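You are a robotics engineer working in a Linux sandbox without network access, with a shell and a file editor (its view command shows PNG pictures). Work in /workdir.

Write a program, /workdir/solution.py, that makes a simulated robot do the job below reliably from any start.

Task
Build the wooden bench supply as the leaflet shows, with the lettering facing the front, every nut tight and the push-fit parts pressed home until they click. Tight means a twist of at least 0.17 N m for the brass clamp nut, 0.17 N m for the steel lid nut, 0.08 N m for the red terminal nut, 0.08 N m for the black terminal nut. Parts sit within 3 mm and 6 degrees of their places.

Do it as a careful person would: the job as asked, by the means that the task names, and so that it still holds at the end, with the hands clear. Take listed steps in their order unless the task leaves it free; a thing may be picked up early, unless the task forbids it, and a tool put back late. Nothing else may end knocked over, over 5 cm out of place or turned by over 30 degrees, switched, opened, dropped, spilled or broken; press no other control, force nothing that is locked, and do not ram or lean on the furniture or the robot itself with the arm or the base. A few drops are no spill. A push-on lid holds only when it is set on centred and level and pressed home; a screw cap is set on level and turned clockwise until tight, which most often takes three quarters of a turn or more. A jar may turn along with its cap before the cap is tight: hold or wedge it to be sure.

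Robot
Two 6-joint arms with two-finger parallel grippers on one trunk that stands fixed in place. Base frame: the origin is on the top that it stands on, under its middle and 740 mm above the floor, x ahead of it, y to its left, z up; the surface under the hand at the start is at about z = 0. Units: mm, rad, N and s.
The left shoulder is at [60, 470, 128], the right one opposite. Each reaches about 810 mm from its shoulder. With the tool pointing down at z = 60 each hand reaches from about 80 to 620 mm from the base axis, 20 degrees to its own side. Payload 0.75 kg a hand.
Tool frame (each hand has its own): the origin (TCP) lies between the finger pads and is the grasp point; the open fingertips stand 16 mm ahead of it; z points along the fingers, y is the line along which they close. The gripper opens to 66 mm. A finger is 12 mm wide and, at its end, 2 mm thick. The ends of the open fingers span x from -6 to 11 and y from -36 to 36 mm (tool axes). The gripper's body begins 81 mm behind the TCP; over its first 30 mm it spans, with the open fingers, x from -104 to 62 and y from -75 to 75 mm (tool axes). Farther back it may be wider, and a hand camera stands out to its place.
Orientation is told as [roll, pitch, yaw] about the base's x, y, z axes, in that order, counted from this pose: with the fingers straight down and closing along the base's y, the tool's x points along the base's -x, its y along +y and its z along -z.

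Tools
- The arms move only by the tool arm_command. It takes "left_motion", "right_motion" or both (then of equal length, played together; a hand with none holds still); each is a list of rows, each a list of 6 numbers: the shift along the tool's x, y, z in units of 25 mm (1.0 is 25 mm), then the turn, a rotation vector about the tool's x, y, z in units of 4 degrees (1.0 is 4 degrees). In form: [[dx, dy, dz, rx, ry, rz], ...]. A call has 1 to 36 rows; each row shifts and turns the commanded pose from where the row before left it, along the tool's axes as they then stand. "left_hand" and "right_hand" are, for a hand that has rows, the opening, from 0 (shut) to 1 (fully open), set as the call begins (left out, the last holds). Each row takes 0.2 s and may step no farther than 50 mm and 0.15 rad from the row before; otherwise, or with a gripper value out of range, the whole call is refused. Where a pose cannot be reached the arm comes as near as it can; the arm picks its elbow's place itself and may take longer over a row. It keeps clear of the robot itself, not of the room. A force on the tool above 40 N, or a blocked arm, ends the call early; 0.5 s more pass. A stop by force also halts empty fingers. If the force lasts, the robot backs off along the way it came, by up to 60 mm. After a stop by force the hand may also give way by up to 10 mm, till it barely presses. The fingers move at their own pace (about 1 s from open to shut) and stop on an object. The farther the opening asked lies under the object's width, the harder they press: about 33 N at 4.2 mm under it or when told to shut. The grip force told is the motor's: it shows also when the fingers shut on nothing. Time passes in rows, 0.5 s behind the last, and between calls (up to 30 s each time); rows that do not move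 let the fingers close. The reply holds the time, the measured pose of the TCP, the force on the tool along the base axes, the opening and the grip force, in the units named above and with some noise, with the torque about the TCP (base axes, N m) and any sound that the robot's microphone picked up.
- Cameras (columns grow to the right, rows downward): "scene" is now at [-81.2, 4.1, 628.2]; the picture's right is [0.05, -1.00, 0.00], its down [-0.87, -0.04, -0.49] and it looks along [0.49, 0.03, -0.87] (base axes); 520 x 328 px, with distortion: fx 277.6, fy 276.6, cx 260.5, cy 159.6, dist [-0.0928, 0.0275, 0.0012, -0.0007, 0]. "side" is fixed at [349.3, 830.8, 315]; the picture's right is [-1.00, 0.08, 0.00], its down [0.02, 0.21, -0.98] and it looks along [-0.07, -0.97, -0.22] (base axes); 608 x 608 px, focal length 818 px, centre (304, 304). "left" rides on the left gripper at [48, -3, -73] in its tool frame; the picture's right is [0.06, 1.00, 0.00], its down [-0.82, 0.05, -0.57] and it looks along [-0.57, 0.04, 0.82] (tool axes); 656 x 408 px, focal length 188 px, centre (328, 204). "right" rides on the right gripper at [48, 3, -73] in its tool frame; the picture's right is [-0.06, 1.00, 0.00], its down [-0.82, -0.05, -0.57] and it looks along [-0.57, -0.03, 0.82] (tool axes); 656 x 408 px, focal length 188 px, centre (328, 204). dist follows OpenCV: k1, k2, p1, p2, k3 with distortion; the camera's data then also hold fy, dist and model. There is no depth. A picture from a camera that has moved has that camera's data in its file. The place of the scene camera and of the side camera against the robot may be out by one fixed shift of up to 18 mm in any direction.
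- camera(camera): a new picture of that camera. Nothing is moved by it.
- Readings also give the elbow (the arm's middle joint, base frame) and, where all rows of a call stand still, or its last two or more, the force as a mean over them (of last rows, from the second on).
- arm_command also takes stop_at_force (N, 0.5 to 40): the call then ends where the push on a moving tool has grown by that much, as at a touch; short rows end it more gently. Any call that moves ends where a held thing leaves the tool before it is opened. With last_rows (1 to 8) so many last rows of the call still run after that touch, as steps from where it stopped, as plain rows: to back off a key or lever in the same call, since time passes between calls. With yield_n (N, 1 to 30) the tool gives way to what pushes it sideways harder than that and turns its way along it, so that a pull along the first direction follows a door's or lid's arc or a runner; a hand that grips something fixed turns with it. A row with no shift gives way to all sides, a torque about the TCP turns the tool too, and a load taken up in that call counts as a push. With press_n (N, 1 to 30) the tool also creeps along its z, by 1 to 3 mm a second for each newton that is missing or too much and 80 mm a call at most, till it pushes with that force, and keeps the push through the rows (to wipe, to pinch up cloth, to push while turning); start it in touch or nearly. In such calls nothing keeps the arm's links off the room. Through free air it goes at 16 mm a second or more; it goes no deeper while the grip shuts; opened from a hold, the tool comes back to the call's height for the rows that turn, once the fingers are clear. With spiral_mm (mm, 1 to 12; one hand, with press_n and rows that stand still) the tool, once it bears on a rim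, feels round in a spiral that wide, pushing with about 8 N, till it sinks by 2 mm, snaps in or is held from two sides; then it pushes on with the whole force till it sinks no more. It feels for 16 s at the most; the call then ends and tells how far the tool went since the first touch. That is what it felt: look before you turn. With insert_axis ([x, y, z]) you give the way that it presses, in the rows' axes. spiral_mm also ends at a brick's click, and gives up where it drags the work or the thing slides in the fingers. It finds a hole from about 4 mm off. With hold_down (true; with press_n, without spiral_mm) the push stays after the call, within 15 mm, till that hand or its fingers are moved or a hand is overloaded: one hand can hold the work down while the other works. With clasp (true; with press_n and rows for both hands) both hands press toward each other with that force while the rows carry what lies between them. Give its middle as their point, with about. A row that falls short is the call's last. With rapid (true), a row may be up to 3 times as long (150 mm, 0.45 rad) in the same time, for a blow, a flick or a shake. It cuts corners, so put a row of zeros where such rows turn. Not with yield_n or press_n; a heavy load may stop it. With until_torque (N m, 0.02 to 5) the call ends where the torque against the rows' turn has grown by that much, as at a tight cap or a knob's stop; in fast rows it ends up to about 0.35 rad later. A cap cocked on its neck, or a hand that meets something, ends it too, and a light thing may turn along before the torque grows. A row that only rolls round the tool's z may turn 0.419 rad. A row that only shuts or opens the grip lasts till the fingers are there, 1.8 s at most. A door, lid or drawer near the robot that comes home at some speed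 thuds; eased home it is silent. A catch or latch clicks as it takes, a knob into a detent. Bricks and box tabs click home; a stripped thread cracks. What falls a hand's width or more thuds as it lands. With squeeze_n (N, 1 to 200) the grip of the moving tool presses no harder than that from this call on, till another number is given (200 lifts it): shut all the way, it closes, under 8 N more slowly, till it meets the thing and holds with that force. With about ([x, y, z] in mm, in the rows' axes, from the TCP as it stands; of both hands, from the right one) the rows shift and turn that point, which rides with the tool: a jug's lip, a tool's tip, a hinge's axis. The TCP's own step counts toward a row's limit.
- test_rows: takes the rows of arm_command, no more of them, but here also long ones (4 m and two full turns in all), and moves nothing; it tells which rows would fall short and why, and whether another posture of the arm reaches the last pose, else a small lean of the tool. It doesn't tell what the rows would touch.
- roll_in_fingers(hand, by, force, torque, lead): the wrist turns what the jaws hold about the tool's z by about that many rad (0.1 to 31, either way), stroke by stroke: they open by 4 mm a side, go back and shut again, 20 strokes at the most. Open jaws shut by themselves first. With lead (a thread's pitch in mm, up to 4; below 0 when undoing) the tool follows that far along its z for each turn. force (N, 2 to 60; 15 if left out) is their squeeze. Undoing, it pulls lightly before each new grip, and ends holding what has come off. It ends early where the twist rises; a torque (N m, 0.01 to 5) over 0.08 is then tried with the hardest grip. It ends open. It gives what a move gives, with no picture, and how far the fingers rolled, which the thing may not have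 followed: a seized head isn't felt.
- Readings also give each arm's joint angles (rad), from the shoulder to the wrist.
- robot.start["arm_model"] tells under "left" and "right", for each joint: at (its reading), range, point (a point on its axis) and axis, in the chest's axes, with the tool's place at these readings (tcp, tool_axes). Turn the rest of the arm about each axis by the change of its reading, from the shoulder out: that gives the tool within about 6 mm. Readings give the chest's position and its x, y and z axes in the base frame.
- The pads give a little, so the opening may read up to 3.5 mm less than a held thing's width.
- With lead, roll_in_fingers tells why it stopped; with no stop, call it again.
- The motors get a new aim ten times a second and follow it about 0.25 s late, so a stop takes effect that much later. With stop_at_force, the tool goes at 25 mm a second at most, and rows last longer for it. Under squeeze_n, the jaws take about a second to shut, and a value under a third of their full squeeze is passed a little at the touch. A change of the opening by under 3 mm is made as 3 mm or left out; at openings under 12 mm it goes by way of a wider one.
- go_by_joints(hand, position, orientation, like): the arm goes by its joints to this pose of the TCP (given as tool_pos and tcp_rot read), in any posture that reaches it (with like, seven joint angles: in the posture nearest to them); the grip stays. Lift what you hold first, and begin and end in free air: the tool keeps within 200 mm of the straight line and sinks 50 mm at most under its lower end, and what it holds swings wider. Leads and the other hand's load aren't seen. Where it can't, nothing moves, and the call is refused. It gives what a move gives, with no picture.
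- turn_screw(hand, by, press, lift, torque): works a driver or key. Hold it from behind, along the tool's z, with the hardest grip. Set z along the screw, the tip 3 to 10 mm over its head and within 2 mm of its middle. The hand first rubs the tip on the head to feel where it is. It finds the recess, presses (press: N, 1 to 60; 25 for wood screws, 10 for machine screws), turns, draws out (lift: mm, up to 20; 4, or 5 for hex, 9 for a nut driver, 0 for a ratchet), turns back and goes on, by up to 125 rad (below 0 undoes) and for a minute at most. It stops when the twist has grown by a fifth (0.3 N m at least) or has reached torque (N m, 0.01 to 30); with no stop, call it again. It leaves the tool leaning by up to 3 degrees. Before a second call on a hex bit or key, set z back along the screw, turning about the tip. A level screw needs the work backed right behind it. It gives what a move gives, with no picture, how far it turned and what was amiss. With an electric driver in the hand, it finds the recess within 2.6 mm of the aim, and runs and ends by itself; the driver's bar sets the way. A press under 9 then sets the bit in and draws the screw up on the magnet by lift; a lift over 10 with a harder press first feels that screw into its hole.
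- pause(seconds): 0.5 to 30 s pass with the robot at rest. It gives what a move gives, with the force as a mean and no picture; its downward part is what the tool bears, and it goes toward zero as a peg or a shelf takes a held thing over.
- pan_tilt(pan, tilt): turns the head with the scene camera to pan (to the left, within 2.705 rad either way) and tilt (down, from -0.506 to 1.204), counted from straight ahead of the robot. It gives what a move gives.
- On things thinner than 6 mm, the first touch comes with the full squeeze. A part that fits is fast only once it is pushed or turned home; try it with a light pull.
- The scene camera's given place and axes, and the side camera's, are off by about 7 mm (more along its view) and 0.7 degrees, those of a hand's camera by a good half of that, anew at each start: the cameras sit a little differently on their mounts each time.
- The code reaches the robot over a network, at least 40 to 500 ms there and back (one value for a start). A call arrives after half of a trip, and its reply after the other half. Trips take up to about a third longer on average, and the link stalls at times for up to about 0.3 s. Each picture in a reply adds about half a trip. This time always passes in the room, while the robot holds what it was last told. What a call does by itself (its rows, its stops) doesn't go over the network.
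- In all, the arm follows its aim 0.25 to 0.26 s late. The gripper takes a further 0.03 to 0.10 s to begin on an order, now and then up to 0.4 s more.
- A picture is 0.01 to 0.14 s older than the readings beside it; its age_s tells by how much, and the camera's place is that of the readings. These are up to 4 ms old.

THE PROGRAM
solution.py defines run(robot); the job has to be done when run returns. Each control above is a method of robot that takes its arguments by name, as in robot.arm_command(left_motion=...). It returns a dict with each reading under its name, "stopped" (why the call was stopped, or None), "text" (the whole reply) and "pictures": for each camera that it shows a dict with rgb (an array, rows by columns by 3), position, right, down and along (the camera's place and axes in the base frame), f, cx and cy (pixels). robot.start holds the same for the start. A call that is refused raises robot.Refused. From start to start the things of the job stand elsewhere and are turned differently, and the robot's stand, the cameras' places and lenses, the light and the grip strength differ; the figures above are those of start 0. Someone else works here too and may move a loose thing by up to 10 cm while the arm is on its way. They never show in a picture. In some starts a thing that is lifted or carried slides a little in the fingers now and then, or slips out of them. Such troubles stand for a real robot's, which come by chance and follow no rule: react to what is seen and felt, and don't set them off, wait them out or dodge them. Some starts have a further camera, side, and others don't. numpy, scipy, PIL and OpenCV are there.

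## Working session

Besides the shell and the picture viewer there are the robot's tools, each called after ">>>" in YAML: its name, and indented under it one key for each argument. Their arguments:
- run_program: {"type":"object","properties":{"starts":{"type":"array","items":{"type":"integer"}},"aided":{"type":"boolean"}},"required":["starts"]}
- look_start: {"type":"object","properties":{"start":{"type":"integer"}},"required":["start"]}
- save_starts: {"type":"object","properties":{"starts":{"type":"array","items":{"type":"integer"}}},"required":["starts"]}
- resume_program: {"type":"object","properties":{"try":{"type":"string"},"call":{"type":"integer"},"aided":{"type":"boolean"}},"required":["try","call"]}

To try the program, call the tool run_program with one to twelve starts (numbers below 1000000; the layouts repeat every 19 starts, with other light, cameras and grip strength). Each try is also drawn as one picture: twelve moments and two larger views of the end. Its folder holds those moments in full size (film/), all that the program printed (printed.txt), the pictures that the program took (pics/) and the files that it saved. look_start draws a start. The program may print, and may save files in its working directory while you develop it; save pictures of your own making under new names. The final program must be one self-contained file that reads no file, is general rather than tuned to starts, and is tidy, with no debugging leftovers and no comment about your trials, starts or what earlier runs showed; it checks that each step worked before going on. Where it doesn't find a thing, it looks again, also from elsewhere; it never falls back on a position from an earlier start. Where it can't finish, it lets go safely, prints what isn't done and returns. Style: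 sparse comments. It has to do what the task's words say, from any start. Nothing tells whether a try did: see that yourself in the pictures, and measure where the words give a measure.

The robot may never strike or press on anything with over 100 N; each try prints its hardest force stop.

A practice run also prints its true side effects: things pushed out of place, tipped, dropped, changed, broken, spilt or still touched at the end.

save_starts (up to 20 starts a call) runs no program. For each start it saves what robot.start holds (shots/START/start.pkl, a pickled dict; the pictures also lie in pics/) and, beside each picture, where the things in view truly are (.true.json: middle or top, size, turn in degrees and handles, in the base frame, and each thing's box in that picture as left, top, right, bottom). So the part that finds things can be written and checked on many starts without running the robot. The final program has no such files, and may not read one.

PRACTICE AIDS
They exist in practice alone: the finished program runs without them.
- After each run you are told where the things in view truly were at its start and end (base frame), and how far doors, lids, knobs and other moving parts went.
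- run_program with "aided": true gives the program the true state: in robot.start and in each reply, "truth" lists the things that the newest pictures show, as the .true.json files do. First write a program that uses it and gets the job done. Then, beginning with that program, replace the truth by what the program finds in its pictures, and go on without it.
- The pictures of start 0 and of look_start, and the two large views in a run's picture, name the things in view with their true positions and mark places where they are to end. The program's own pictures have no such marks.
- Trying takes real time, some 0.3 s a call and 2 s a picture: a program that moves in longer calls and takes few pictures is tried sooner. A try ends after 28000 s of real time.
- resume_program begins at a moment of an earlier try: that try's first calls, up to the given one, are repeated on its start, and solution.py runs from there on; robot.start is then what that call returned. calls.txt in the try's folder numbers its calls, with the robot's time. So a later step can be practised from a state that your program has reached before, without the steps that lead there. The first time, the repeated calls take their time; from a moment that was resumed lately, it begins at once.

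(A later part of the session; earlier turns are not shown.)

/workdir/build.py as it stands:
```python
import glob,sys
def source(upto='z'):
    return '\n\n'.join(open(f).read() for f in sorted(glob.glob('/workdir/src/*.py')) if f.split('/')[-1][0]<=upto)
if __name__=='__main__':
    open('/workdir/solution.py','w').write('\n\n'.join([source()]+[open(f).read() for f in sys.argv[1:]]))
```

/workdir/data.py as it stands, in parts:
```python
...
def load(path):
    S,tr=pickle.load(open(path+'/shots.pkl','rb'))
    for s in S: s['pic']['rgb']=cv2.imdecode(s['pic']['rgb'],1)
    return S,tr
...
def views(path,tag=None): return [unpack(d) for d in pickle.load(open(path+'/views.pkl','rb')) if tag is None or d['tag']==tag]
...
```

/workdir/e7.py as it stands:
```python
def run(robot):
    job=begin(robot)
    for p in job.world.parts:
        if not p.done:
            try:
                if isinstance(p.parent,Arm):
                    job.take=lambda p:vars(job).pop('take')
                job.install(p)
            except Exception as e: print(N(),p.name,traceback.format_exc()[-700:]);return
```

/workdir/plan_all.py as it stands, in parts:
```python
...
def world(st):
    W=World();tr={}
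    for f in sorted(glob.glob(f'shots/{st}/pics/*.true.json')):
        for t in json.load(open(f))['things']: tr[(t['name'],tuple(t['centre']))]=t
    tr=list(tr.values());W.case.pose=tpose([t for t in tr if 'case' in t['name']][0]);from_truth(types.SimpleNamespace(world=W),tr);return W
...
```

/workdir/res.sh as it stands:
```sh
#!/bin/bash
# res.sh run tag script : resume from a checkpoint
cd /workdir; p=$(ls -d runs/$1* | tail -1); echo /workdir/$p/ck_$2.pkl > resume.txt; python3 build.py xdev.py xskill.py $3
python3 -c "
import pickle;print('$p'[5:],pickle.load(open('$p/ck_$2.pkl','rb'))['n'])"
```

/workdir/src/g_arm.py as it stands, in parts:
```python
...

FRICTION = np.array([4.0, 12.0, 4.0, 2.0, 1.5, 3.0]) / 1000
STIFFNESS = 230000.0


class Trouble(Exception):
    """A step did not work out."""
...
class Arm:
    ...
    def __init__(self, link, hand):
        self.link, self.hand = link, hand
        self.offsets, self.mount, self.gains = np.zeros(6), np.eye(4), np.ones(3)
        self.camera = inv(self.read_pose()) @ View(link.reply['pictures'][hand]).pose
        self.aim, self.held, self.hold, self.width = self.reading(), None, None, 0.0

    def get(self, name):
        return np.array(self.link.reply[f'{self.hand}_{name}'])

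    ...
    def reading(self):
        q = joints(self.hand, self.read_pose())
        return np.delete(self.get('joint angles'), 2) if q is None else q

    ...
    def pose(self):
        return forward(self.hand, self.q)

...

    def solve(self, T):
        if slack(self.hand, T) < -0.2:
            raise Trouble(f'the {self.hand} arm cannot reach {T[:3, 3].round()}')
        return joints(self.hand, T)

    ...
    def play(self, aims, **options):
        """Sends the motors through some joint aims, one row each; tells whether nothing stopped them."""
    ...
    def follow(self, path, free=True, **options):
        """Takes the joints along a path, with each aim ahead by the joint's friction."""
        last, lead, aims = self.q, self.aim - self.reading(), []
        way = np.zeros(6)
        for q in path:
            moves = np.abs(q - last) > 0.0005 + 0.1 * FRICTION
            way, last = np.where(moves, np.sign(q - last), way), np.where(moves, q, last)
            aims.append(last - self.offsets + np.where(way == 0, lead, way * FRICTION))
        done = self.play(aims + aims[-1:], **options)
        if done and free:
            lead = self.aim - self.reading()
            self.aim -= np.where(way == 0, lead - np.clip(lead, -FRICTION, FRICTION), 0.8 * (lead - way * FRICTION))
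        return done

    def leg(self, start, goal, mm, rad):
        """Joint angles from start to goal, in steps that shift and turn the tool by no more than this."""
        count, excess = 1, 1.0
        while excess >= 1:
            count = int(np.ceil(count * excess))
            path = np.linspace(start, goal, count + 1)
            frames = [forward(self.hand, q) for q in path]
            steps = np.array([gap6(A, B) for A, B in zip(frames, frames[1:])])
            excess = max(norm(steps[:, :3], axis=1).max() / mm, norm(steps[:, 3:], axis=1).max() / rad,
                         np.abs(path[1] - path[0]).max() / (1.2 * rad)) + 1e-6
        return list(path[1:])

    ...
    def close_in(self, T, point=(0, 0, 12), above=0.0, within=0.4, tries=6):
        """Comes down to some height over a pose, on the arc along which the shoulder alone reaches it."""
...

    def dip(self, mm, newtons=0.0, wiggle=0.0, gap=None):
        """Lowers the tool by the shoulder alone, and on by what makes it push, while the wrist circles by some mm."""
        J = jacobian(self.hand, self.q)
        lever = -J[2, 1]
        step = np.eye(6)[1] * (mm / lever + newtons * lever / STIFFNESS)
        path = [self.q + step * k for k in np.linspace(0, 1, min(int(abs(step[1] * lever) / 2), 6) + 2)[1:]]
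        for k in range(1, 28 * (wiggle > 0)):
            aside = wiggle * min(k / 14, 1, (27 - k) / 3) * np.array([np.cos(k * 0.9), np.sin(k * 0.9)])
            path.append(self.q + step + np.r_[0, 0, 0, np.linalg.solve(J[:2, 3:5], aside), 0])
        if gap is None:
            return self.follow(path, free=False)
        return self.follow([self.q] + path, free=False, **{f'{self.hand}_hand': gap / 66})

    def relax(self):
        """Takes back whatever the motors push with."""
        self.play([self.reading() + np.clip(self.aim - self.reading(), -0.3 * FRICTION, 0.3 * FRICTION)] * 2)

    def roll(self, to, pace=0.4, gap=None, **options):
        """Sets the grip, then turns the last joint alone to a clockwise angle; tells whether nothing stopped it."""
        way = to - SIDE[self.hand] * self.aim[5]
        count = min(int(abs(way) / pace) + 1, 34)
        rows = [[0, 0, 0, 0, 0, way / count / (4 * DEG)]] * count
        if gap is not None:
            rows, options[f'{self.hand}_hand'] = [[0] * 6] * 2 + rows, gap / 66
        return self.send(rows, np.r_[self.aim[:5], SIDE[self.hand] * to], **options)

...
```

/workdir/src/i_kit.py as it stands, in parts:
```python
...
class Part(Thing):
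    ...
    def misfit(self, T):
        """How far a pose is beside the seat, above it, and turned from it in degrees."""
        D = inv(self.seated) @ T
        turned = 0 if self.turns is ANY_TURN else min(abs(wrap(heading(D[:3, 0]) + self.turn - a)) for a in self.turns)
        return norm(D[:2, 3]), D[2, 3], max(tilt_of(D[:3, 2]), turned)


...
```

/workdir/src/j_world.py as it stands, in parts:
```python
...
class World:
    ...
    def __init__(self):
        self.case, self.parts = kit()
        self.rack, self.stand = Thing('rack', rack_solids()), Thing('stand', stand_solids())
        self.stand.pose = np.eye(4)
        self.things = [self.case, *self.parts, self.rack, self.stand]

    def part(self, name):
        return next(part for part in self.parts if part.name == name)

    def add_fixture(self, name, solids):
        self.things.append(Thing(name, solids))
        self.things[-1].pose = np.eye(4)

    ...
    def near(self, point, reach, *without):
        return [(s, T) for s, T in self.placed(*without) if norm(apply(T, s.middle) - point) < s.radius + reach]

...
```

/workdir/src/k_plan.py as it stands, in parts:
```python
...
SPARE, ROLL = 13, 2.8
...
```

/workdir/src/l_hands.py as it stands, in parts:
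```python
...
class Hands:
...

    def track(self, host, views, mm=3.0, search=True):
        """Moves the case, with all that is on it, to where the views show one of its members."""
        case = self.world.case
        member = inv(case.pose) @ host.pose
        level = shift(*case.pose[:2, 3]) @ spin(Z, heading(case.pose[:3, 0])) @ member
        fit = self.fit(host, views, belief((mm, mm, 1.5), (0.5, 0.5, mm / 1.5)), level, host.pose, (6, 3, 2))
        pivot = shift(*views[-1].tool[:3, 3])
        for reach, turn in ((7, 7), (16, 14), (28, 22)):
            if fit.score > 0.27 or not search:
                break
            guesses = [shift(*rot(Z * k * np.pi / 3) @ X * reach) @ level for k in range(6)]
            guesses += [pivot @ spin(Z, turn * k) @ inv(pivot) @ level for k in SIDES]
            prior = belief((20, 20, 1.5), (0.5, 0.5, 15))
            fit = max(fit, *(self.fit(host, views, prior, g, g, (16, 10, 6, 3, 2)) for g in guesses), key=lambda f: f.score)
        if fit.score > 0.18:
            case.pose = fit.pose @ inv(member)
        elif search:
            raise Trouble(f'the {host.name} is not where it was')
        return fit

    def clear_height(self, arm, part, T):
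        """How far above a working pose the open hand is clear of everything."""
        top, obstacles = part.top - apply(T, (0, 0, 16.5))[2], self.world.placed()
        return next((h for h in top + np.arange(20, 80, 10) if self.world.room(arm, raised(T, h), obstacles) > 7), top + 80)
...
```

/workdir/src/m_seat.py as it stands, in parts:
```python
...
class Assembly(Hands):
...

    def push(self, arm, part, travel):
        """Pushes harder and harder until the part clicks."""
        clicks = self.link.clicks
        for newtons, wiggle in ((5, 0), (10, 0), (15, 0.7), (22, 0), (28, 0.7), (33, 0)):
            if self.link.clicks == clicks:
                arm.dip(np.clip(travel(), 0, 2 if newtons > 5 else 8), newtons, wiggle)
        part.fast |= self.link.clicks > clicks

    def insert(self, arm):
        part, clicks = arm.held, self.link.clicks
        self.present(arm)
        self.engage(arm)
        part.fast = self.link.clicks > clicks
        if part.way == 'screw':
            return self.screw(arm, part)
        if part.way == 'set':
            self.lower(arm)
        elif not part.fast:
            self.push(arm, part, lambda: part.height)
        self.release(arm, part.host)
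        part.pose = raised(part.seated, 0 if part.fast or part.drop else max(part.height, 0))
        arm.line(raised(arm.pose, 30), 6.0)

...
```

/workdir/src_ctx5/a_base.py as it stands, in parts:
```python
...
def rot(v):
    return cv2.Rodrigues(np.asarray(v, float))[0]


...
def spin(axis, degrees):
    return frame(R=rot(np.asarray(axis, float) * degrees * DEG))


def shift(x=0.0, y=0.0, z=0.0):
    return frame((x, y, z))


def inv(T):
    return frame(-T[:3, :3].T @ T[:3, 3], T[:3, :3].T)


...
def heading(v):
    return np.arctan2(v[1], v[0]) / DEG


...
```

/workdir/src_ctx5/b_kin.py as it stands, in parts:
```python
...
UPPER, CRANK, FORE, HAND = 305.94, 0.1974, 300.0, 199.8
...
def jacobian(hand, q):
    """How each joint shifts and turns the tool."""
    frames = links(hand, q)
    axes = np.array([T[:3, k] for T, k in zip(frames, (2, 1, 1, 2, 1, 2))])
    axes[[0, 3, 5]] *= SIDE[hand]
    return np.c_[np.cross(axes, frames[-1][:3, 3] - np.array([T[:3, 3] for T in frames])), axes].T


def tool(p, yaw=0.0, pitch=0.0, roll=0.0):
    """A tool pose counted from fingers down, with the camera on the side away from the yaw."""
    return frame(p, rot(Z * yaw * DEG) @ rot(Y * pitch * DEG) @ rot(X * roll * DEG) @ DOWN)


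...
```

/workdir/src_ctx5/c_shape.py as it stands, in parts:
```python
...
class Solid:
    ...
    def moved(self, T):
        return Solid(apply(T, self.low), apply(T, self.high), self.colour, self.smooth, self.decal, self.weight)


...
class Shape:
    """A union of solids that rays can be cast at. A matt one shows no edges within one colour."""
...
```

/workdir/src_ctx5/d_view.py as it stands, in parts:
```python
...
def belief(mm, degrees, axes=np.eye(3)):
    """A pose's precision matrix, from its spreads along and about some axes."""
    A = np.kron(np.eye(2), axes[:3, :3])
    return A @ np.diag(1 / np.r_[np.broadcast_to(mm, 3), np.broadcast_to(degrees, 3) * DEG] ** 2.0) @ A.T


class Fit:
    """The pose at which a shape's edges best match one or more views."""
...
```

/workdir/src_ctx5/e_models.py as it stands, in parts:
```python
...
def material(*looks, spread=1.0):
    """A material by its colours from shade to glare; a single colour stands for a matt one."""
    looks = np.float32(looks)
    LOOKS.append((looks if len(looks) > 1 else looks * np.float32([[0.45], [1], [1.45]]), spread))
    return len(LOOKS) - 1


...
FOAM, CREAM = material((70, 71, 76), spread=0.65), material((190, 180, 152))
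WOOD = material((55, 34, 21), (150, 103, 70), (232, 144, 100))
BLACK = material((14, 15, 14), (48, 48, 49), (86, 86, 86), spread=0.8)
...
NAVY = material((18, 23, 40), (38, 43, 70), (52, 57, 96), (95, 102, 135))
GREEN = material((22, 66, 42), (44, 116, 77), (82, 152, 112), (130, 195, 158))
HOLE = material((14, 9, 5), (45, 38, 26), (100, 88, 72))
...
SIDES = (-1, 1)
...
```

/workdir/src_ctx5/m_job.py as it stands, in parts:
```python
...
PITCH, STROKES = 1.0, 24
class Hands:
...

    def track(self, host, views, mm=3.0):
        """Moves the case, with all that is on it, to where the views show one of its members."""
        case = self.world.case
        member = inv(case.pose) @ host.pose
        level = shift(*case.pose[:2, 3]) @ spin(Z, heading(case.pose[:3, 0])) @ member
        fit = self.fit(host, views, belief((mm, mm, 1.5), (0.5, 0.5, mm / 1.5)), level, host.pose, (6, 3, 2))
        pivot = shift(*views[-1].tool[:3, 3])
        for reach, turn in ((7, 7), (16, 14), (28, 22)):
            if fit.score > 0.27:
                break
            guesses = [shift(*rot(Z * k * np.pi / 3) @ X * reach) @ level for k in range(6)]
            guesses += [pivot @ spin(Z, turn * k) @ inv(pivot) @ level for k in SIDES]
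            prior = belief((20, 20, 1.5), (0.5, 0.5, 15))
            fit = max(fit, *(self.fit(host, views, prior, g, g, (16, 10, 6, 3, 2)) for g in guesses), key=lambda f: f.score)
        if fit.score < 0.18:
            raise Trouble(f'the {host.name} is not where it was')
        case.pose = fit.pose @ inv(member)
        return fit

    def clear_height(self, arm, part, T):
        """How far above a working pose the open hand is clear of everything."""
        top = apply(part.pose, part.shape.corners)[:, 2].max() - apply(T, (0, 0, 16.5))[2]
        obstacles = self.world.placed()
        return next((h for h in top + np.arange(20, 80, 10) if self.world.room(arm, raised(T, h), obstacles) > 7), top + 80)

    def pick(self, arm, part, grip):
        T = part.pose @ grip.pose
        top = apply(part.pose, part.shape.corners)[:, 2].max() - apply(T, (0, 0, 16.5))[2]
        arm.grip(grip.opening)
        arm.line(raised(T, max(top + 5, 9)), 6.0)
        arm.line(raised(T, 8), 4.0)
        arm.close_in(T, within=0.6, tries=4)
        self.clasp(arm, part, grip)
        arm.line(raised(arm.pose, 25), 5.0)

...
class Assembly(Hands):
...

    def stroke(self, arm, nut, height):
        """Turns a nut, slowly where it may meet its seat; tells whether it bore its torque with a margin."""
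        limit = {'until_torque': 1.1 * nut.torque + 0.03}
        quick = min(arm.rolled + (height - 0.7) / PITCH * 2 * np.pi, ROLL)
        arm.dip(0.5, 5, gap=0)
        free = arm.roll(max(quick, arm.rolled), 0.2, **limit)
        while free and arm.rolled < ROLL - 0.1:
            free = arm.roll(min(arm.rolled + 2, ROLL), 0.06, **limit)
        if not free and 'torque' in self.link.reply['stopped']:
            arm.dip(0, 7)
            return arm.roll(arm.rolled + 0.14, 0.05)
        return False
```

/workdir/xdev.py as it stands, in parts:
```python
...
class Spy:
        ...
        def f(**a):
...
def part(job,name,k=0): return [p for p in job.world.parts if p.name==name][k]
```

```bash
cd /workdir && cat > ed.py <<'E'
def sub(path, old, new, count=1):
    path='/workdir/src/'+[f for f in __import__('os').listdir('/workdir/src') if f.startswith(path)][0]
    s=open(path).read(); assert old in s,(path,old); open(path,'w').write(s.replace(old,new,count))
def between(path, a, b, new):
    path='/workdir/src/'+[f for f in __import__('os').listdir('/workdir/src') if f.startswith(path)][0]
    s=open(path).read(); i=s.index(a); j=len(s) if b is None else s.index(b,i+1); open(path,'w').write(s[:i]+new+s[j:])
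E
python3 - <<'E'
from ed import *
sub('e_','WOOD = material((55, 34, 21), (150, 103, 70), (232, 144, 100))','WOOD = material((24, 15, 9), (55, 34, 21), (150, 103, 70), (232, 144, 100), (165, 128, 108), (76, 62, 46))')
sub('e_','GREEN = material((22, 66, 42), (44, 116, 77), (82, 152, 112), (130, 195, 158))','GREEN = material((12, 34, 22), (22, 66, 42), (44, 116, 77), (82, 152, 112), (130, 195, 158), (54, 88, 66), (20, 36, 26))')
sub('g_','''FRICTION = np.array([4.0, 12.0, 4.0, 2.0, 1.5, 3.0]) / 1000
STIFFNESS = 230000.0
''','''STIFFNESS = 200000.0
''')
sub('g_','''    def solve(self, T):''','''    def friction(self, q):
        """How far each motor's aim must lead before the joint follows; at the shoulder it grows with the load."""
        reach = UPPER * np.sin(q[1] + CRANK) + FORE / 2 * np.sin(q[1] + q[2])
        return np.array([4.0, 2.8 + 0.024 * abs(reach), 4.0, 2.0, 1.5, 4.0]) / 1000

    def solve(self, T):''')
between('g_','        way = np.zeros(6)\n','    def leg(','''        way, friction = np.zeros(6), self.friction(path[-1])
        for q in path:
            moves = np.abs(q - last) > 0.0005 + 0.1 * friction
            way, last = np.where(moves, np.sign(q - last), way), np.where(moves, q, last)
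            aims.append(last - self.offsets + np.where(way == 0, lead, way * friction))
        done = self.play(aims + aims[-1:], **options)
        if done and free:
            lead = self.aim - self.reading()
            self.aim -= np.where(way == 0, lead - np.clip(lead, -friction, friction), 0.8 * (lead - way * friction))
        return done

''')
sub('g_','''        self.play([self.reading() + np.clip(self.aim - self.reading(), -0.3 * FRICTION, 0.3 * FRICTION)] * 2)''','''        rest = 0.3 * self.friction(self.q)
        self.play([self.reading() + np.clip(self.aim - self.reading(), -rest, rest)] * 2)''')
between('g_','    def dip(','    def relax(','''    def dip(self, mm, newtons=0.0, wiggle=0.0, gap=None):
        """Lowers the tool by the shoulder alone, and on by what makes it push, while the wrist circles and twists by some mm."""
        J = jacobian(self.hand, self.q)
        lever = -J[2, 1]
        step = np.eye(6)[1] * (mm / lever + newtons * lever / STIFFNESS)
        path = [self.q + step * k for k in np.linspace(0, 1, min(int(abs(step[1] * lever) / 2), 6) + 2)[1:]]
        for k in range(1, 28 * (wiggle > 0)):
            size = wiggle * min(k / 14, 1, (27 - k) / 3)
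            aside = np.linalg.solve(J[:2, 3:5], size * np.array([np.cos(k * 0.9), np.sin(k * 0.9)]))
            path.append(self.q + step + np.r_[0, 0, 0, aside, 0.02 * size * np.sin(k * 1.3)])
        if gap is None:
            return self.follow(path, free=False)
        return self.follow([self.q] + path, free=False, **{f'{self.hand}_hand': gap / 66})

''')
sub('g_','''        if gap is not None:
            rows, options''','''        rows += [[0] * 6] * still
        if gap is not None:
            rows, options''')
sub('g_','def roll(self, to, pace=0.4, gap=None, **options):','def roll(self, to, pace=0.4, gap=None, still=0, **options):')
sub('g_','count = min(int(abs(way) / pace) + 1, 34)','count = min(int(abs(way) / pace) + 1, 32)')
sub('l_','arm.close_in(T, within=0.6, tries=4)','arm.close_in(T, within=0.6, tries=7)')
# composite tracking
sub('j_w','''    def add_fixture(''','''    def work(self):
        """The case with all that is fixed to it, as one shape."""
        members = tuple(p for p in self.parts if p.done)
        if members != self.members[0]:
            solids = [s.moved(inv(self.case.pose) @ t.pose) for t in (self.case, *members) for s in t.shape.solids]
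            self.members = members, Shape(solids)
        return self.members[1]

    def add_fixture(''')
sub('j_w','''        self.things = [self.case, *self.parts, self.rack, self.stand]
''','''        self.things = [self.case, *self.parts, self.rack, self.stand]
        self.members = (), self.case.shape
''')
between('l_','    def track(','    def clear_height(','''    def track(self, host, views, mm=3.0, search=True):
        """Moves the case, with all that is on it, to where the views show it, and above all one of its members."""
        case, work = self.world.case, self.world.work()
        others = self.world.near(case.middle, 200, case, *self.world.members[0])
        level = shift(*case.pose[:2, 3]) @ spin(Z, heading(case.pose[:3, 0]))
        fit = Fit(work, views, case.pose, belief((mm, mm, 1.5), (0.5, 0.5, mm / 1.5)), others, (6, 3, 2), level, 3.5)
        pivot = shift(*views[-1].tool[:3, 3])
        for reach, turn in ((7, 7), (16, 14), (28, 22)):
            if fit.score > 0.3 or not search:
                break
            guesses = [shift(*rot(Z * k * np.pi / 3) @ X * reach) @ level for k in range(6)]
            guesses += [pivot @ spin(Z, turn * k) @ inv(pivot) @ level for k in SIDES]
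            prior = belief((20, 20, 1.5), (0.5, 0.5, 15))
            fit = max(fit, *(Fit(work, views, g, prior, others, (16, 10, 6, 3, 2), spacing=4) for g in guesses), key=lambda f: f.score)
        if fit.score > 0.2:
            case.pose = fit.pose
        elif search:
            raise Trouble('the case is not where it was')
        if host is not case:
            case.pose = self.fit(host, views, belief(0.8, 0.4), host.pose, spans=(3, 2)).pose @ inv(host.local)
        return fit

''')
between('m_','    def push(','    def insert(','''    def push(self, arm, part, travel):
        """Pushes harder and harder until the part clicks."""
        clicks = self.link.clicks
        for newtons, wiggle in ((5, 0), (10, 0), (15, 0.7), (22, 0), (28, 0), (34, 0), (40, 0), (46, 0), (52, 0)):
            if self.link.clicks > clicks or arm.get('ft_force')[2] > 32:
                break
            if not arm.dip(np.clip(travel(), 0, 2 if newtons > 5 else 8), newtons, wiggle):
                break
        part.fast |= self.link.clicks > clicks

''')
between('m_','    def stroke(',None,'''    def stroke(self, arm, nut, height):
        """Turns a nut, slowly where it may meet its seat; tells whether it bore its torque with a margin."""
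        quick = min(arm.rolled + (height - 0.9) / PITCH * 2 * np.pi, ROLL)
        arm.dip(0.5, 5, gap=0)
        free = arm.roll(max(quick, arm.rolled + 0.1), 0.2, still=2, until_torque=0.12)
        if free and height > 1.5:
            arm.drags.append(arm.twist)
        drag = np.median(arm.drags or [0.11])
        while arm.rolled < ROLL - 0.35 and nut.misfit(nut.pose)[0] < 3:
            if (not free or arm.twist > drag + 0.07) and self.tighten(arm, nut, drag):
                return True
            free = arm.roll(min(arm.rolled + 1, ROLL), 0.06, until_torque=0.07)
        return False

    @staticmethod
    def tighten(arm, nut, drag):
        """Turns on in small steps while the twist beyond the wrist's own drag is short of the nut's torque."""
        arm.dip(0, 6)
        aim, most = arm.rolled + 0.02, 0.0
        for _ in range(5):
            aim += 0.04
            arm.roll(aim, 0.04, still=3)
            most = max(most, arm.twist - drag)
            if most > 1.2 * nut.torque + 0.05:
                break
        return most > nut.torque
''')
sub('g_','        self.aim, self.held, self.hold, self.width = self.reading(), None, None, 0.0\n','        self.aim, self.held, self.hold, self.width = self.reading(), None, None, 0.0\n        self.drags = []\n')
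E
./res.sh 029_start8 held2 e7.py
```

```text
029_start8 227
```

>>> resume_program:
  try: "029_start8"
  call: 227
  aided: true

```text
start 8: the program ran to its end; ended at 1333 s after 469 calls; force stops 3, the hardest at 41 N; side effects: ws lid is still touched; picture: runs/030_start8/film.png
truly, at the start (base frame, mm): plywood supply case middle [190.0, -75.0, 46.0], turned 90.0 degrees; ring transformer middle [109.0, 58.0, 15.0], turned -107.0 degrees; steel clamp disc middle [203.0, 164.0, 18.0], turned -89.0 degrees; green regulator board middle [325.0, 120.0, 24.0], turned 155.0 degrees; cream front panel middle [413.0, 141.0, 36.0], turned -89.0 degrees; black back panel middle [458.0, 142.0, 36.0], turned -89.0 degrees; plywood supply lid middle [372.0, -378.0, 17.0], turned 164.0 degrees; brass clamp nut middle [276.0, 33.0, 8.0], turned -116.0 degrees; blue smoothing capacitor middle [551.0, 118.0, 11.0], turned 32.0 degrees; finned heat sink middle [218.0, 265.0, 9.0], turned 122.0 degrees; steel lid nut middle [346.0, -92.0, 8.0], turned 100.0 degrees; steel lid nut middle [427.0, -155.0, 8.0], turned 115.0 degrees; black panel voltmeter middle [231.0, -441.0, 12.0], turned 20.0 degrees; red rocker switch middle [253.0, -232.0, 8.0], turned 82.0 degrees; blue charging outlet middle [106.0, -325.0, 8.0], turned -74.0 degrees; white voltage knob middle [33.0, -273.0, 9.0], turned -63.0 degrees
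truly, at the end (base frame, mm): plywood supply case middle [189.0, -74.0, 46.0], turned 90.0 degrees; ring transformer middle [147.0, -74.0, 28.0], turned -105.0 degrees; steel clamp disc middle [147.0, -74.0, 45.0], turned -111.0 degrees; green regulator board middle [226.0, -73.0, 28.0], turned 90.0 degrees; cream front panel middle [269.0, -73.0, 43.0], turned 90.0 degrees; black back panel middle [111.0, -73.0, 59.0], turned -90.0 degrees; plywood supply lid middle [193.0, -72.0, 124.0], turned 89.0 degrees; brass clamp nut middle [147.0, -74.0, 55.0], turned 38.0 degrees; blue smoothing capacitor middle [226.0, -95.0, 35.0], turned 89.0 degrees; finned heat sink middle [226.0, -49.0, 35.0], turned 90.0 degrees; steel lid nut middle [346.0, -92.0, 8.0], turned 100.0 degrees; steel lid nut middle [427.0, -155.0, 8.0], turned 115.0 degrees; black panel voltmeter middle [231.0, -441.0, 12.0], turned 20.0 degrees; red rocker switch middle [253.0, -232.0, 8.0], turned 82.0 degrees; blue charging outlet middle [106.0, -325.0, 8.0], turned -74.0 degrees; white voltage knob middle [33.0, -273.0, 9.0], turned -63.0 degrees
#338 brass nut fast true 0 -0 -0 yaw - tilt 0 cpu 2
   ! case moved [ 0. -2. -1.] by call 384
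   ! case moved [3. 1. 1.] by call 387
   ! case moved [-4. -1. -1.] by call 392
   ! case moved [2. 0. 0.] by call 393
   ! case moved [-1.  2.  1.] by call 395
#409 board  true 1 0 0 yaw 0 tilt 1 cpu 3
#514 heat sink  true 1 0 -0 yaw 0 tilt 0 cpu 4
#589 capacitor  true 1 -0 -0 yaw 0 tilt 0 cpu 3
#632 back panel  true -0 0 17 yaw -180 tilt 2 cpu 1
#676 front panel  true 1 -1 1 yaw 0 tilt 1 cpu 4
#696 lid , in g
    b=before(*a,**k);r=f(*a,**k);after(r,b,*a,**k);return r
                       ~^^^^^^^^
  File "solution.py", line 1975, in insert
    self.present(arm)
    ~~~~~~~~~~~~^^^^^
  File "solution.py", line 2194, in g
    b=before(*a,**k);r=f(*a,**k);after(r,b,*a,**k);return r
                       ~^^^^^^^^
  File "solution.py", line 1928, in present
    self.track(part.host, views)
    ~~~~~~~~~~^^^^^^^^^^^^^^^^^^
  File "solution.py", line 2194, in g
    b=before(*a,**k);r=f(*a,**k);after(r,b,*a,**k);return r
                       ~^^^^^^^^
  File "solution.py", line 1751, in track
    raise Trouble('the case is not where it was')
<run_path>.Trouble: the case is not where it was
```

```bash
cd /workdir && cut -c1-150 runs/030_start8/notes.txt | sed 's/  */ /g; s/stopped in row/stop/' | awk '/nut at 1\./{f=1} f' | grep -v "^ck\|present done" | head -190
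```

```text
#286 nut at 1.9 [[49.0, 65.0]]
#292 roll 2.80 lag 0.003 tw 0.09 [0.8 0.5 0.5] [-1. -3. 6.] 22.7 
#295 track case 0.44 [-0. -0.1 0. -0. -0. 0. ]
#295 nut at 0.9 [[48.0, 64.0]]
#299 roll -2.69 lag 0.005 tw 0.13 [-0.2 0.2 0.4] [ 1. -1. 11.] 23.0 
#300 roll -1.69 lag 0.003 tw 0.11 [0.3 0.3 0.4] [ 2. -3. 11.] 23.0 
#301 roll -0.70 lag 0.005 tw 0.11 [ 0.5 -0. 0.2] [-0. -5. 9.] 23.0 
#302 roll 0.29 lag 0.006 tw 0.13 [ 0.3 -0.5 0. ] [ 1. -2. 10.] 23.0 
#303 roll 1.29 lag 0.009 tw 0.16 [-0.1 -0.7 -0.3] [-0. -5. 8.] 23.0 
#304 roll 2.07 lag 0.000 tw -0.14 [ 0.7 -0.9 -2.1] [-1. -1. -4.] 22.1 stop 14 (right hand): the torque grew by the amount asked; t
#305 dip 0.0 6 [ 0.7 -0.9 -2.1] [-2. -7. 10.] 
#306 roll 2.09 lag 0.031 tw 0.32 [ 0.9 -0.9 -2.4] [-1. -4. 12.] 22.1 
#307 roll 2.14 lag 0.028 tw 0.32 [ 1.1 -1.2 -2.4] [-2. -3. 10.] 22.4 
#308 roll 2.18 lag 0.026 tw 0.25 [ 1.6 -1.1 -2.5] [-0. -2. 12.] 22.4 
#309 roll 2.22 lag 0.028 tw 0.25 [ 1.8 -1.3 -2.4] [-1. -3. 6.] 22.4 
#310 roll 2.25 lag 0.030 tw 0.27 [ 2. -1.5 -2.4] [-1. -2. 7.] 22.7 
#313 track case 0.45 [ 0.1 0.1 -0.2 0.1 0.1 -0.1]
#313 nut at 0.4 [[47.0, 63.0]]
#319 roll -2.72 lag 0.013 tw 0.25 [ 0.1 -0.5 -0.1] [-2. -3. 10.] 23.0 
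#320 dip 0.0 6 [ 0.2 -0.6 -0.2] [-1. -3. 8.] 
#321 roll -2.66 lag 0.007 tw 0.18 [ 0.1 -0.6 -0.5] [-2. -3. 8.] 23.0 
#322 roll -2.62 lag 0.011 tw 0.18 [ 0.1 -0.6 -0.7] [-1. -4. 7.] 22.7 
#323 roll -2.58 lag 0.005 tw 0.16 [ 0. -0.5 -0.6] [-2. -4. 5.] 22.7 
#324 roll -2.53 lag 0.000 tw -0.01 [-0.1 -0.4 -0.8] [-0. -3. 6.] 22.4 
#325 roll -2.50 lag 0.004 tw 0.13 [-0.2 -0.5 -0.9] [-1. -3. 6.] 22.1 
#326 roll -2.38 lag 0.000 tw -0.22 [ 0.1 -0.4 -1.5] [-1. -2. -4.] 21.9 stop 3 (right hand): the torque grew by the amount asked; th
#327 dip 0.0 6 [ 0. -0.4 -1.6] [-2. -6. 9.] 
#328 roll -2.35 lag 0.026 tw 0.28 [-0.1 -0.5 -1.7] [-1. -6. 9.] 21.9 
#329 roll -2.31 lag 0.027 tw 0.34 [-0.2 -0.8 -1.9] [ 0. -3. 9.] 22.1 
#330 roll -2.28 lag 0.029 tw 0.31 [-0.7 -1.1 -1.9] [-0. -2. 10.] 22.1 
#331 roll -2.23 lag 0.026 tw 0.28 [-1. -1.3 -2.1] [-1. -5. 9.] 22.4 
#332 roll -2.19 lag 0.025 tw 0.30 [-1.4 -1.5 -2.2] [ 0. -2. 10.] 22.4 
#335 track case 0.45 [ 0. 0.2 -0. -0. -0. -0. ]
#335 nut at -0.0 [[47.0, 63.0]]
#338 track case 0.50 [ 0.1 -0.1 0. 0. -0. -0. ]
#338 inspect 0.41 [-0.1 -0.9 2.7 1.7 -0.7 0. ]
== brass nut true 0 -0 -0 yaw - tilt 0
#344 measure board True 0.60 [-0.4 1.3 -0.3 0.7 -0.4 -0.2]
#356 hold 0.49 [ 0.5 -0.6 0.2 0.8 0.4 0.4] 8.9
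#356 fetch board left True lean 8 [-0.2 -0.6 0.5 0.8 0.3 0.4]
#360 hold 0.52 [ 0.3 0. -0.1 -0.1 0.1 -0. ] 8.9
#360 hold 0.55 [ 0.1 -0.1 -0.4 -0. -1. -0.2] 8.9
#360 track case 0.60 [-0.3 0.7 0.3 0.5 0.4 -0. ]
#366 close_in(5) [-3.7 -1.1 11.8 -0.2 1.7 0. ]
#367 dip 8.8 2 0 [-3.5 -0.9 7. ] [ 0. -6. 9.] 
#368 dip 4.0 4 0 [-3. -0.8 6.9] [-3. 9. 7.] 
#369 dip 3.9 5 1.2 [-1.1 -3.5 5.9] [-1. 3. 9.] 
#370 dip 2.9 7 2.2 [ 2.7 -4.4 2.1] [-2. 4. 11.] 
#371 hold 0.53 [ -1.4 0.4 -1.9 -0.7 -14. -0.8] 9.2
#371 track case 0.57 [-0. 0.1 0.2 -0.4 -0. -0. ]
 seen [ 2. -2.7 3.6 14.1 0. 1.8]
#372 dip -5.0 [ 2.3 -2.5 3.5] [ 2. -10. -4.] 
#377 close_in(5) [ 0. -0.7 9.8 -0. 0.4 -0.2]
#378 dip 6.8 2 0 [ 1. -0.1 3.8] [1. 2. 4.] 
#379 dip 1.0 4 0 [ 1.2 -0.3 1.9] [-0. 2. 5.] 
#380 hold 0.60 [ 0.5 -0.1 -1.9 0.1 3.9 0.2] 8.9
#380 track case 0.52 [-0. -0.1 -0.2 0.3 0. 0.1]
 seen [ 1.5 -0. 4.1 -4. -0.4 -0.6]
#381 dip -5.0 [ 1.8 -0.1 4.2] [ 3. -15. -4.] 
#386 close_in(5) [ 0. -0.7 10.8 -0.6 0.2 0.2]
#387 dip 7.8 2 0 [ 0.2 -3.3 5.9] [-4. 13. -0.] 
#388 dip 2.9 4 0 [ 0.3 -3.4 5.8] [-4. 8. 3.] 
#389 dip 2.8 5 1.2 [-1.1 -4.6 2.9] [-2. 7. 3.] 
#390 hold 0.57 [-0.2 0.2 -0.3 -1.5 -0.2 -0.1] 9.2
#390 track case 0.20 [ 0. 0. 0. -0. 0. 0.]
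 seen [-1.3 -4.3 3.1 -0.9 1. -0.6]
#391 dip -5.0 [-1.3 -4.2 4. ] [-0. -8. -4.] 
#396 close_in(5) [ 0.9 0.5 7.6 1.5 0.1 -0.2]
#397 dip 4.6 2 0 [0.6 0.7 6.7] [1. 6. 2.] 
#398 dip 3.7 4 0 [0.6 0.8 6.7] [1. 0. 4.] 
#399 dip 3.7 5 1.2 [1. 0.5 2.7] [ 0. -5. 9.] 
#400 hold 0.52 [ 0.1 0.3 -0.3 -1.7 -0.7 0.1] 9.5
#400 track case 0.53 [-0.9 -0.1 0.2 -0.2 -0. -0.4]
 seen [ 0.9 -0.5 2.7 2.4 1. -0. ]
#401 dip 2.7 2 0 [ 0.8 -0.5 2.7] [0. 3. 7.] 
#402 dip 2.7 5 0 [ 0.7 -0.6 1.8] [-1. 12. 6.] 
#403 dip 1.8 6 1.2 [ 0.7 -0.4 1.4] [1. 1. 9.] 
#404 dip 1.4 9 2 [1.1 0.2 0. ] [ 0. 1. 11.] 
#404 lower done
#409 track case 0.51 [ 0.3 0.2 -0.3 0.1 -0.1 -0.1]
#409 inspect 0.61 [-0. 0.2 1.1 0.7 0.6 0.1]
== board true 1 0 0 yaw 0 tilt 1
#415 measure heat sink True 0.71 [-1.3 0.3 -0.4 0.9 -1.4 -0.9]
#424 hold 0.51 [-0.4 -0.5 -1.2 0.7 1.3 0.8] 30.8
#424 fetch heat sink left True lean 3 [-0.1 -0.5 -2.7 0.7 1.5 0.8]
#426 hold 0.57 [ 0.3 -0.1 -1. 0.7 1. -0.1] 30.8
#440 hold 0.42 [-0.5 -0.3 -0.9 -0.2 -1.5 0.7] 30.8
#440 hand_over done
#444 hold 0.31 [-0.3 0. -0.2 -0.1 -0.7 -0.2] 30.8
#444 hold 0.19 [ 1.1 -0. 0.2 0.1 2.8 0.4] 30.8
#444 track board 0.53 [-0.9 -0.3 1.1 -0.9 0.1 0.2]
#450 close_in(5) [ 1.4 -0.3 6.7 -0.3 -0.6 -0.2]
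#451 dip 3.2 2 0 [ 1.6 -0.3 5.3] [-1. -1. 6.] 
#452 dip 1.8 4 0 [ 1.6 -0.2 5.3] [ 0. -3. 6.] 
#453 dip 1.8 5 1.2 [2.7 0.3 5.3] [-1. -4. 7.] 
#454 dip 1.8 7 2.2 [3. 0.3 5.3] [-1. -2. 13.] 
#455 hold 0.15 [-0. -0.1 -0.1 0.3 0.3 -0.1] 30.8
#455 track board 0.47 [ 0.3 -0.1 -0.2 0.4 -0.4 0.2]
 seen [ 3.1 0.4 5.5 0.5 0.5 -0.3]
#456 dip -5.0 [2.4 0.4 7. ] [ 3. 5. -0.] 
#461 close_in(5) [ 1.7 -1.1 8.1 -0.3 -0.4 -0.1]
#462 dip 4.6 2 0 [1.2 0.3 5.4] [-2. -3. 5.] 
#463 dip 1.9 4 0 [1.1 0.1 5.4] [-0. 3. 10.] 
#464 dip 1.9 5 1.2 [ 1.3 -0. 5.3] [-0. 3. 11.] 
#465 dip 1.8 7 2.2 [ 1.9 -1. 5. ] [-1. -2. 10.] 
#466 hold 0.21 [-0.3 -0.1 -0.3 0.3 -0.9 -0.2] 30.8
#466 track board 0.47 [ 0.1 0.1 0.1 0.1 -0.1 -0.2]
 seen [ 1.8 -1.1 5.1 -0.7 0.3 -0. ]
#467 dip -5.0 [ 1.6 -0.9 10.1] [ 2. 5. -0.] 
#471 close_in(4) [-0.3 -1.9 7.4 -0.2 -0.2 -0. ]
#472 dip 3.9 2 0 [-0.6 -1.2 5.3] [0. 0. 9.] 
#473 dip 1.8 4 0 [-0.6 -1.2 5.3] [-2. -4. 8.] 
#474 dip 1.8 5 1.2 [-0.3 -1.1 5.2] [-1. -1. 11.] 
#475 dip 1.7 7 2.2 [-0.3 -1.1 5.1] [-1. -3. 14.] 
#476 hold 0.18 [ 0. -0. -0.2 0.1 -0.1 0. ] 30.8
#476 track board 0.47 [ 0.1 0.2 -0.1 -0.1 0. -0.1]
 seen [-0.5 -1. 5.5 0.8 0.4 0.2]
#477 dip -5.0 [-3.2 0.8 5.8] [ 2. 6. -0.] 
#480 close_in(3) [ 0.8 1.3 8. -0.4 -0.8 -0.3]
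#481 dip 4.5 2 0 [-0.4 1.8 2.2] [ 0. -3. 4.] 
#482 hold 0.16 [ 1. -0.1 0.6 0.1 3.2 0.1] 30.8
#482 track board 0.48 [-0.4 0. -0.3 0.1 -0.2 0.4]
 seen [-0.5 2.1 1.9 3.3 0.3 -0.8]
#483 dip 1.9 5 0 [-0.1 1.6 1.3] [-0. -4. 10.] 
#484 ! heard: snap
#484 dip 1.3 10 0 [-0.3 1.3 0.2] [-1. -7. 17.] heard: snap
#485 dip 0.2 15 0.7 [-0.4 1. -0.5] [ 0. -2. 21.] 
#486 dip 0.0 22 0 [-1. 1.2 -7.9] [-2. -6. 24.] 
#487 dip 0.0 28 0 [ -1. 1.3 -11.9] [-3. -8. 30.] 
#488 ! stops so far: 1, the hardest at 40 N | stop 8 (right hand): the force on the tool passed its limit at 40 N (the readings are fr
#488 dip 0.0 34 0 [ -0.7 1.5 -11.9] [0. 1. 4.] stops so far: 1, the hardest at 40 N | stop 8 (right hand): the force on the tool pass
#489 ! stops so far: 1, the hardest at 40 N
#490 ! stops so far: 1, the hardest at 40 N
#491 ! stops so far: 1, the hardest at 40 N
#492 ! stops so far: 1, the hardest at 40 N
#493 track board 0.50 [ 0.6 -0.2 -0.5 0.4 0.3 -0.4]
#493 inspect 0.23 [ 0.1 0.8 1.2 2.6 0. -0.2]
#494 ! stops so far: 1, the hardest at 40 N
#495 ! stops so far: 1, the hardest at 40 N
#497 ! stops so far: 1, the hardest at 40 N
#498 track board 0.58 [ 0.1 0.3 0.4 -0.3 0.2 -0.2]
#499 ! stops so far: 1, the hardest at 40 N
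#500 ! stops so far: 1, the hardest at 40 N
#501 ! stops so far: 1, the hardest at 40 N
#502 ! stops so far: 1, the hardest at 40 N
#503 ! stops so far: 1, the hardest at 40 N
#504 ! stops so far: 1, the hardest at 40 N
#505 ! stops so far: 1, the hardest at 40 N
#505 dip 3.2 5 0 [232.9 -56.6 68.1] [-4. -5. 5.] stops so far: 1, the hardest at 40 N
#506 ! stops so far: 1, the hardest at 40 N
#506 dip 0.0 10 0 [233.4 -56.2 68.1] [-3. -6. 13.] stops so far: 1, the hardest at 40 N
#507 ! stops so far: 1, the hardest at 40 N
#507 dip 0.0 15 0.7 [233.7 -55.9 68.1] [-1. -1. 21.] stops so far: 1, the hardest at 40 N
#508 ! stops so far: 1, the hardest at 40 N
#508 dip 0.0 22 0 [233.8 -55.4 68. ] [-3. -7. 27.] stops so far: 1, the hardest at 40 N
#509 ! stops so far: 1, the hardest at 40 N
#509 dip 0.0 28 0 [233.8 -55.2 67.9] [ -6. -12. 32.] stops so far: 1, the hardest at 40 N
#510 ! stops so far: 2, the hardest at 40 N | stop 8 (right hand): the force on the tool passed its limit at 40 N (the readings are fr
#510 dip 0.0 34 0 [233.8 -54. 68.2] [2. 3. 2.] stops so far: 2, the hardest at 40 N | stop 8 (right hand): the force on the tool pass
#511 ! stops so far: 2, the hardest at 40 N
#512 ! stops so far: 2, the hardest at 40 N
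#512 press done
#513 ! stops so far: 2, the hardest at 40 N
#514 track board 0.51 [ 0.4 0.8 -0.1 0.4 -0.3 0.4]
#514 inspect 0.23 [ 0.2 1.6 1.5 5.1 -0.2 -0.5]
== heat sink true 1 0 -0 yaw 0 tilt 0
#515 ! stops so far: 2, the hardest at 40 N
#516 ! stops so far: 2, the hardest at 40 N
#517 ! stops so far: 2, the hardest at 40 N
#519 ! stops so far: 2, the hardest at 40 N
#520 measure capacitor True 0.64 [-1.3 -0.2 -0.6 4.1 -5.2 2.2]
#521 ! stops so far: 2, the hardest at 40 N
#522 ! stops so far: 2, the hardest at 40 N
#523 ! stops so far: 2, the hardest at 40 N
#524 ! stops so far: 2, the hardest at 40 N
#525 ! stops so far: 2, the hardest at 40 N
#526 ! stops so far: 2, the hardest at 40 N
#527 ! stops so far: 2, the hardest at 40 N
#528 ! stops so far: 2, the hardest at 40 N
#529 hold 0.46 [ 0.1 -0.4 0.2 0.1 -1.3 0.2] 20.5
#529 fetch capacitor left True lean 10 [-0.4 -0.4 -1.7 0.1 -1.1 0.2]
#530 ! stops so far: 2, the hardest at 40 N
#531 hold 0.40 [-0.1 -0.1 0.1 -0. 0.1 -0.3] 20.5
#532 ! stops so far: 2, the hardest at 40 N
#533 ! stops so far: 2, the hardest at 40 N
#535 ! stops so far: 2, the hardest at 40 N
#537 ! stops so far: 2, the hardest at 40 N
#538 ! stops so far: 2, the hardest at 40 N
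#539 ! stops so far: 2, the hardest at 40 N
#540 ! stops so far: 2, the hardest at 40 N
```

```bash
cd /workdir && ls && wc -l src/*.py && cat build.py && cat res.sh && cat e7.py
```

```text
__pycache__
an1.py
an2.py
an3.py
ba0.py
build.py
cal.py
cal0.py
cols.py
cols2.py
dall.sh
data.py
det.py
dev.py
e1.py
e2.py
e3.py
e4.py
e5.py
e6.py
e7.py
ed.py
fing0.py
fing1.py
fitall.py
fitcase.py
fitcase2.py
geo.py
jl.py
m_old.txt
mont.py
pall.sh
pics
plan_all.py
plot.py
rd.py
rec.py
res.sh
resume.txt
runs
shots
show.py
solution.py
src
src_ctx5
src_old
start0
t.py
tools_truth.py
tq.py
tq2.py
tq3.py
tq4.py
up.py
v
xdev.py
xlib.py
xskill.py
    81 src/a_base.py
    80 src/b_kin.py
   110 src/c_shape.py
   199 src/d_view.py
   140 src/e_models.py
   119 src/f_find.py
   219 src/g_arm.py
   114 src/h_calib.py
   130 src/i_kit.py
   108 src/j_world.py
    99 src/j_zfind.py
   227 src/k_plan.py
   249 src/l_hands.py
   182 src/m_seat.py
    28 src/n_job.py
  2085 total
import glob,sys
def source(upto='z'):
    return '\n\n'.join(open(f).read() for f in sorted(glob.glob('/workdir/src/*.py')) if f.split('/')[-1][0]<=upto)
if __name__=='__main__':
    open('/workdir/solution.py','w').write('\n\n'.join([source()]+[open(f).read() for f in sys.argv[1:]]))
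#!/bin/bash
# res.sh run tag script : resume from a checkpoint
cd /workdir; p=$(ls -d runs/$1* | tail -1); echo /workdir/$p/ck_$2.pkl > resume.txt; python3 build.py xdev.py xskill.py $3
python3 -c "
import pickle;print('$p'[5:],pickle.load(open('$p/ck_$2.pkl','rb'))['n'])"
def run(robot):
    job=begin(robot)
    for p in job.world.parts:
        if not p.done:
            try:
                if isinstance(p.parent,Arm):
                    job.take=lambda p:vars(job).pop('take')
                job.install(p)
            except Exception as e: print(N(),p.name,traceback.format_exc()[-700:]);return
```

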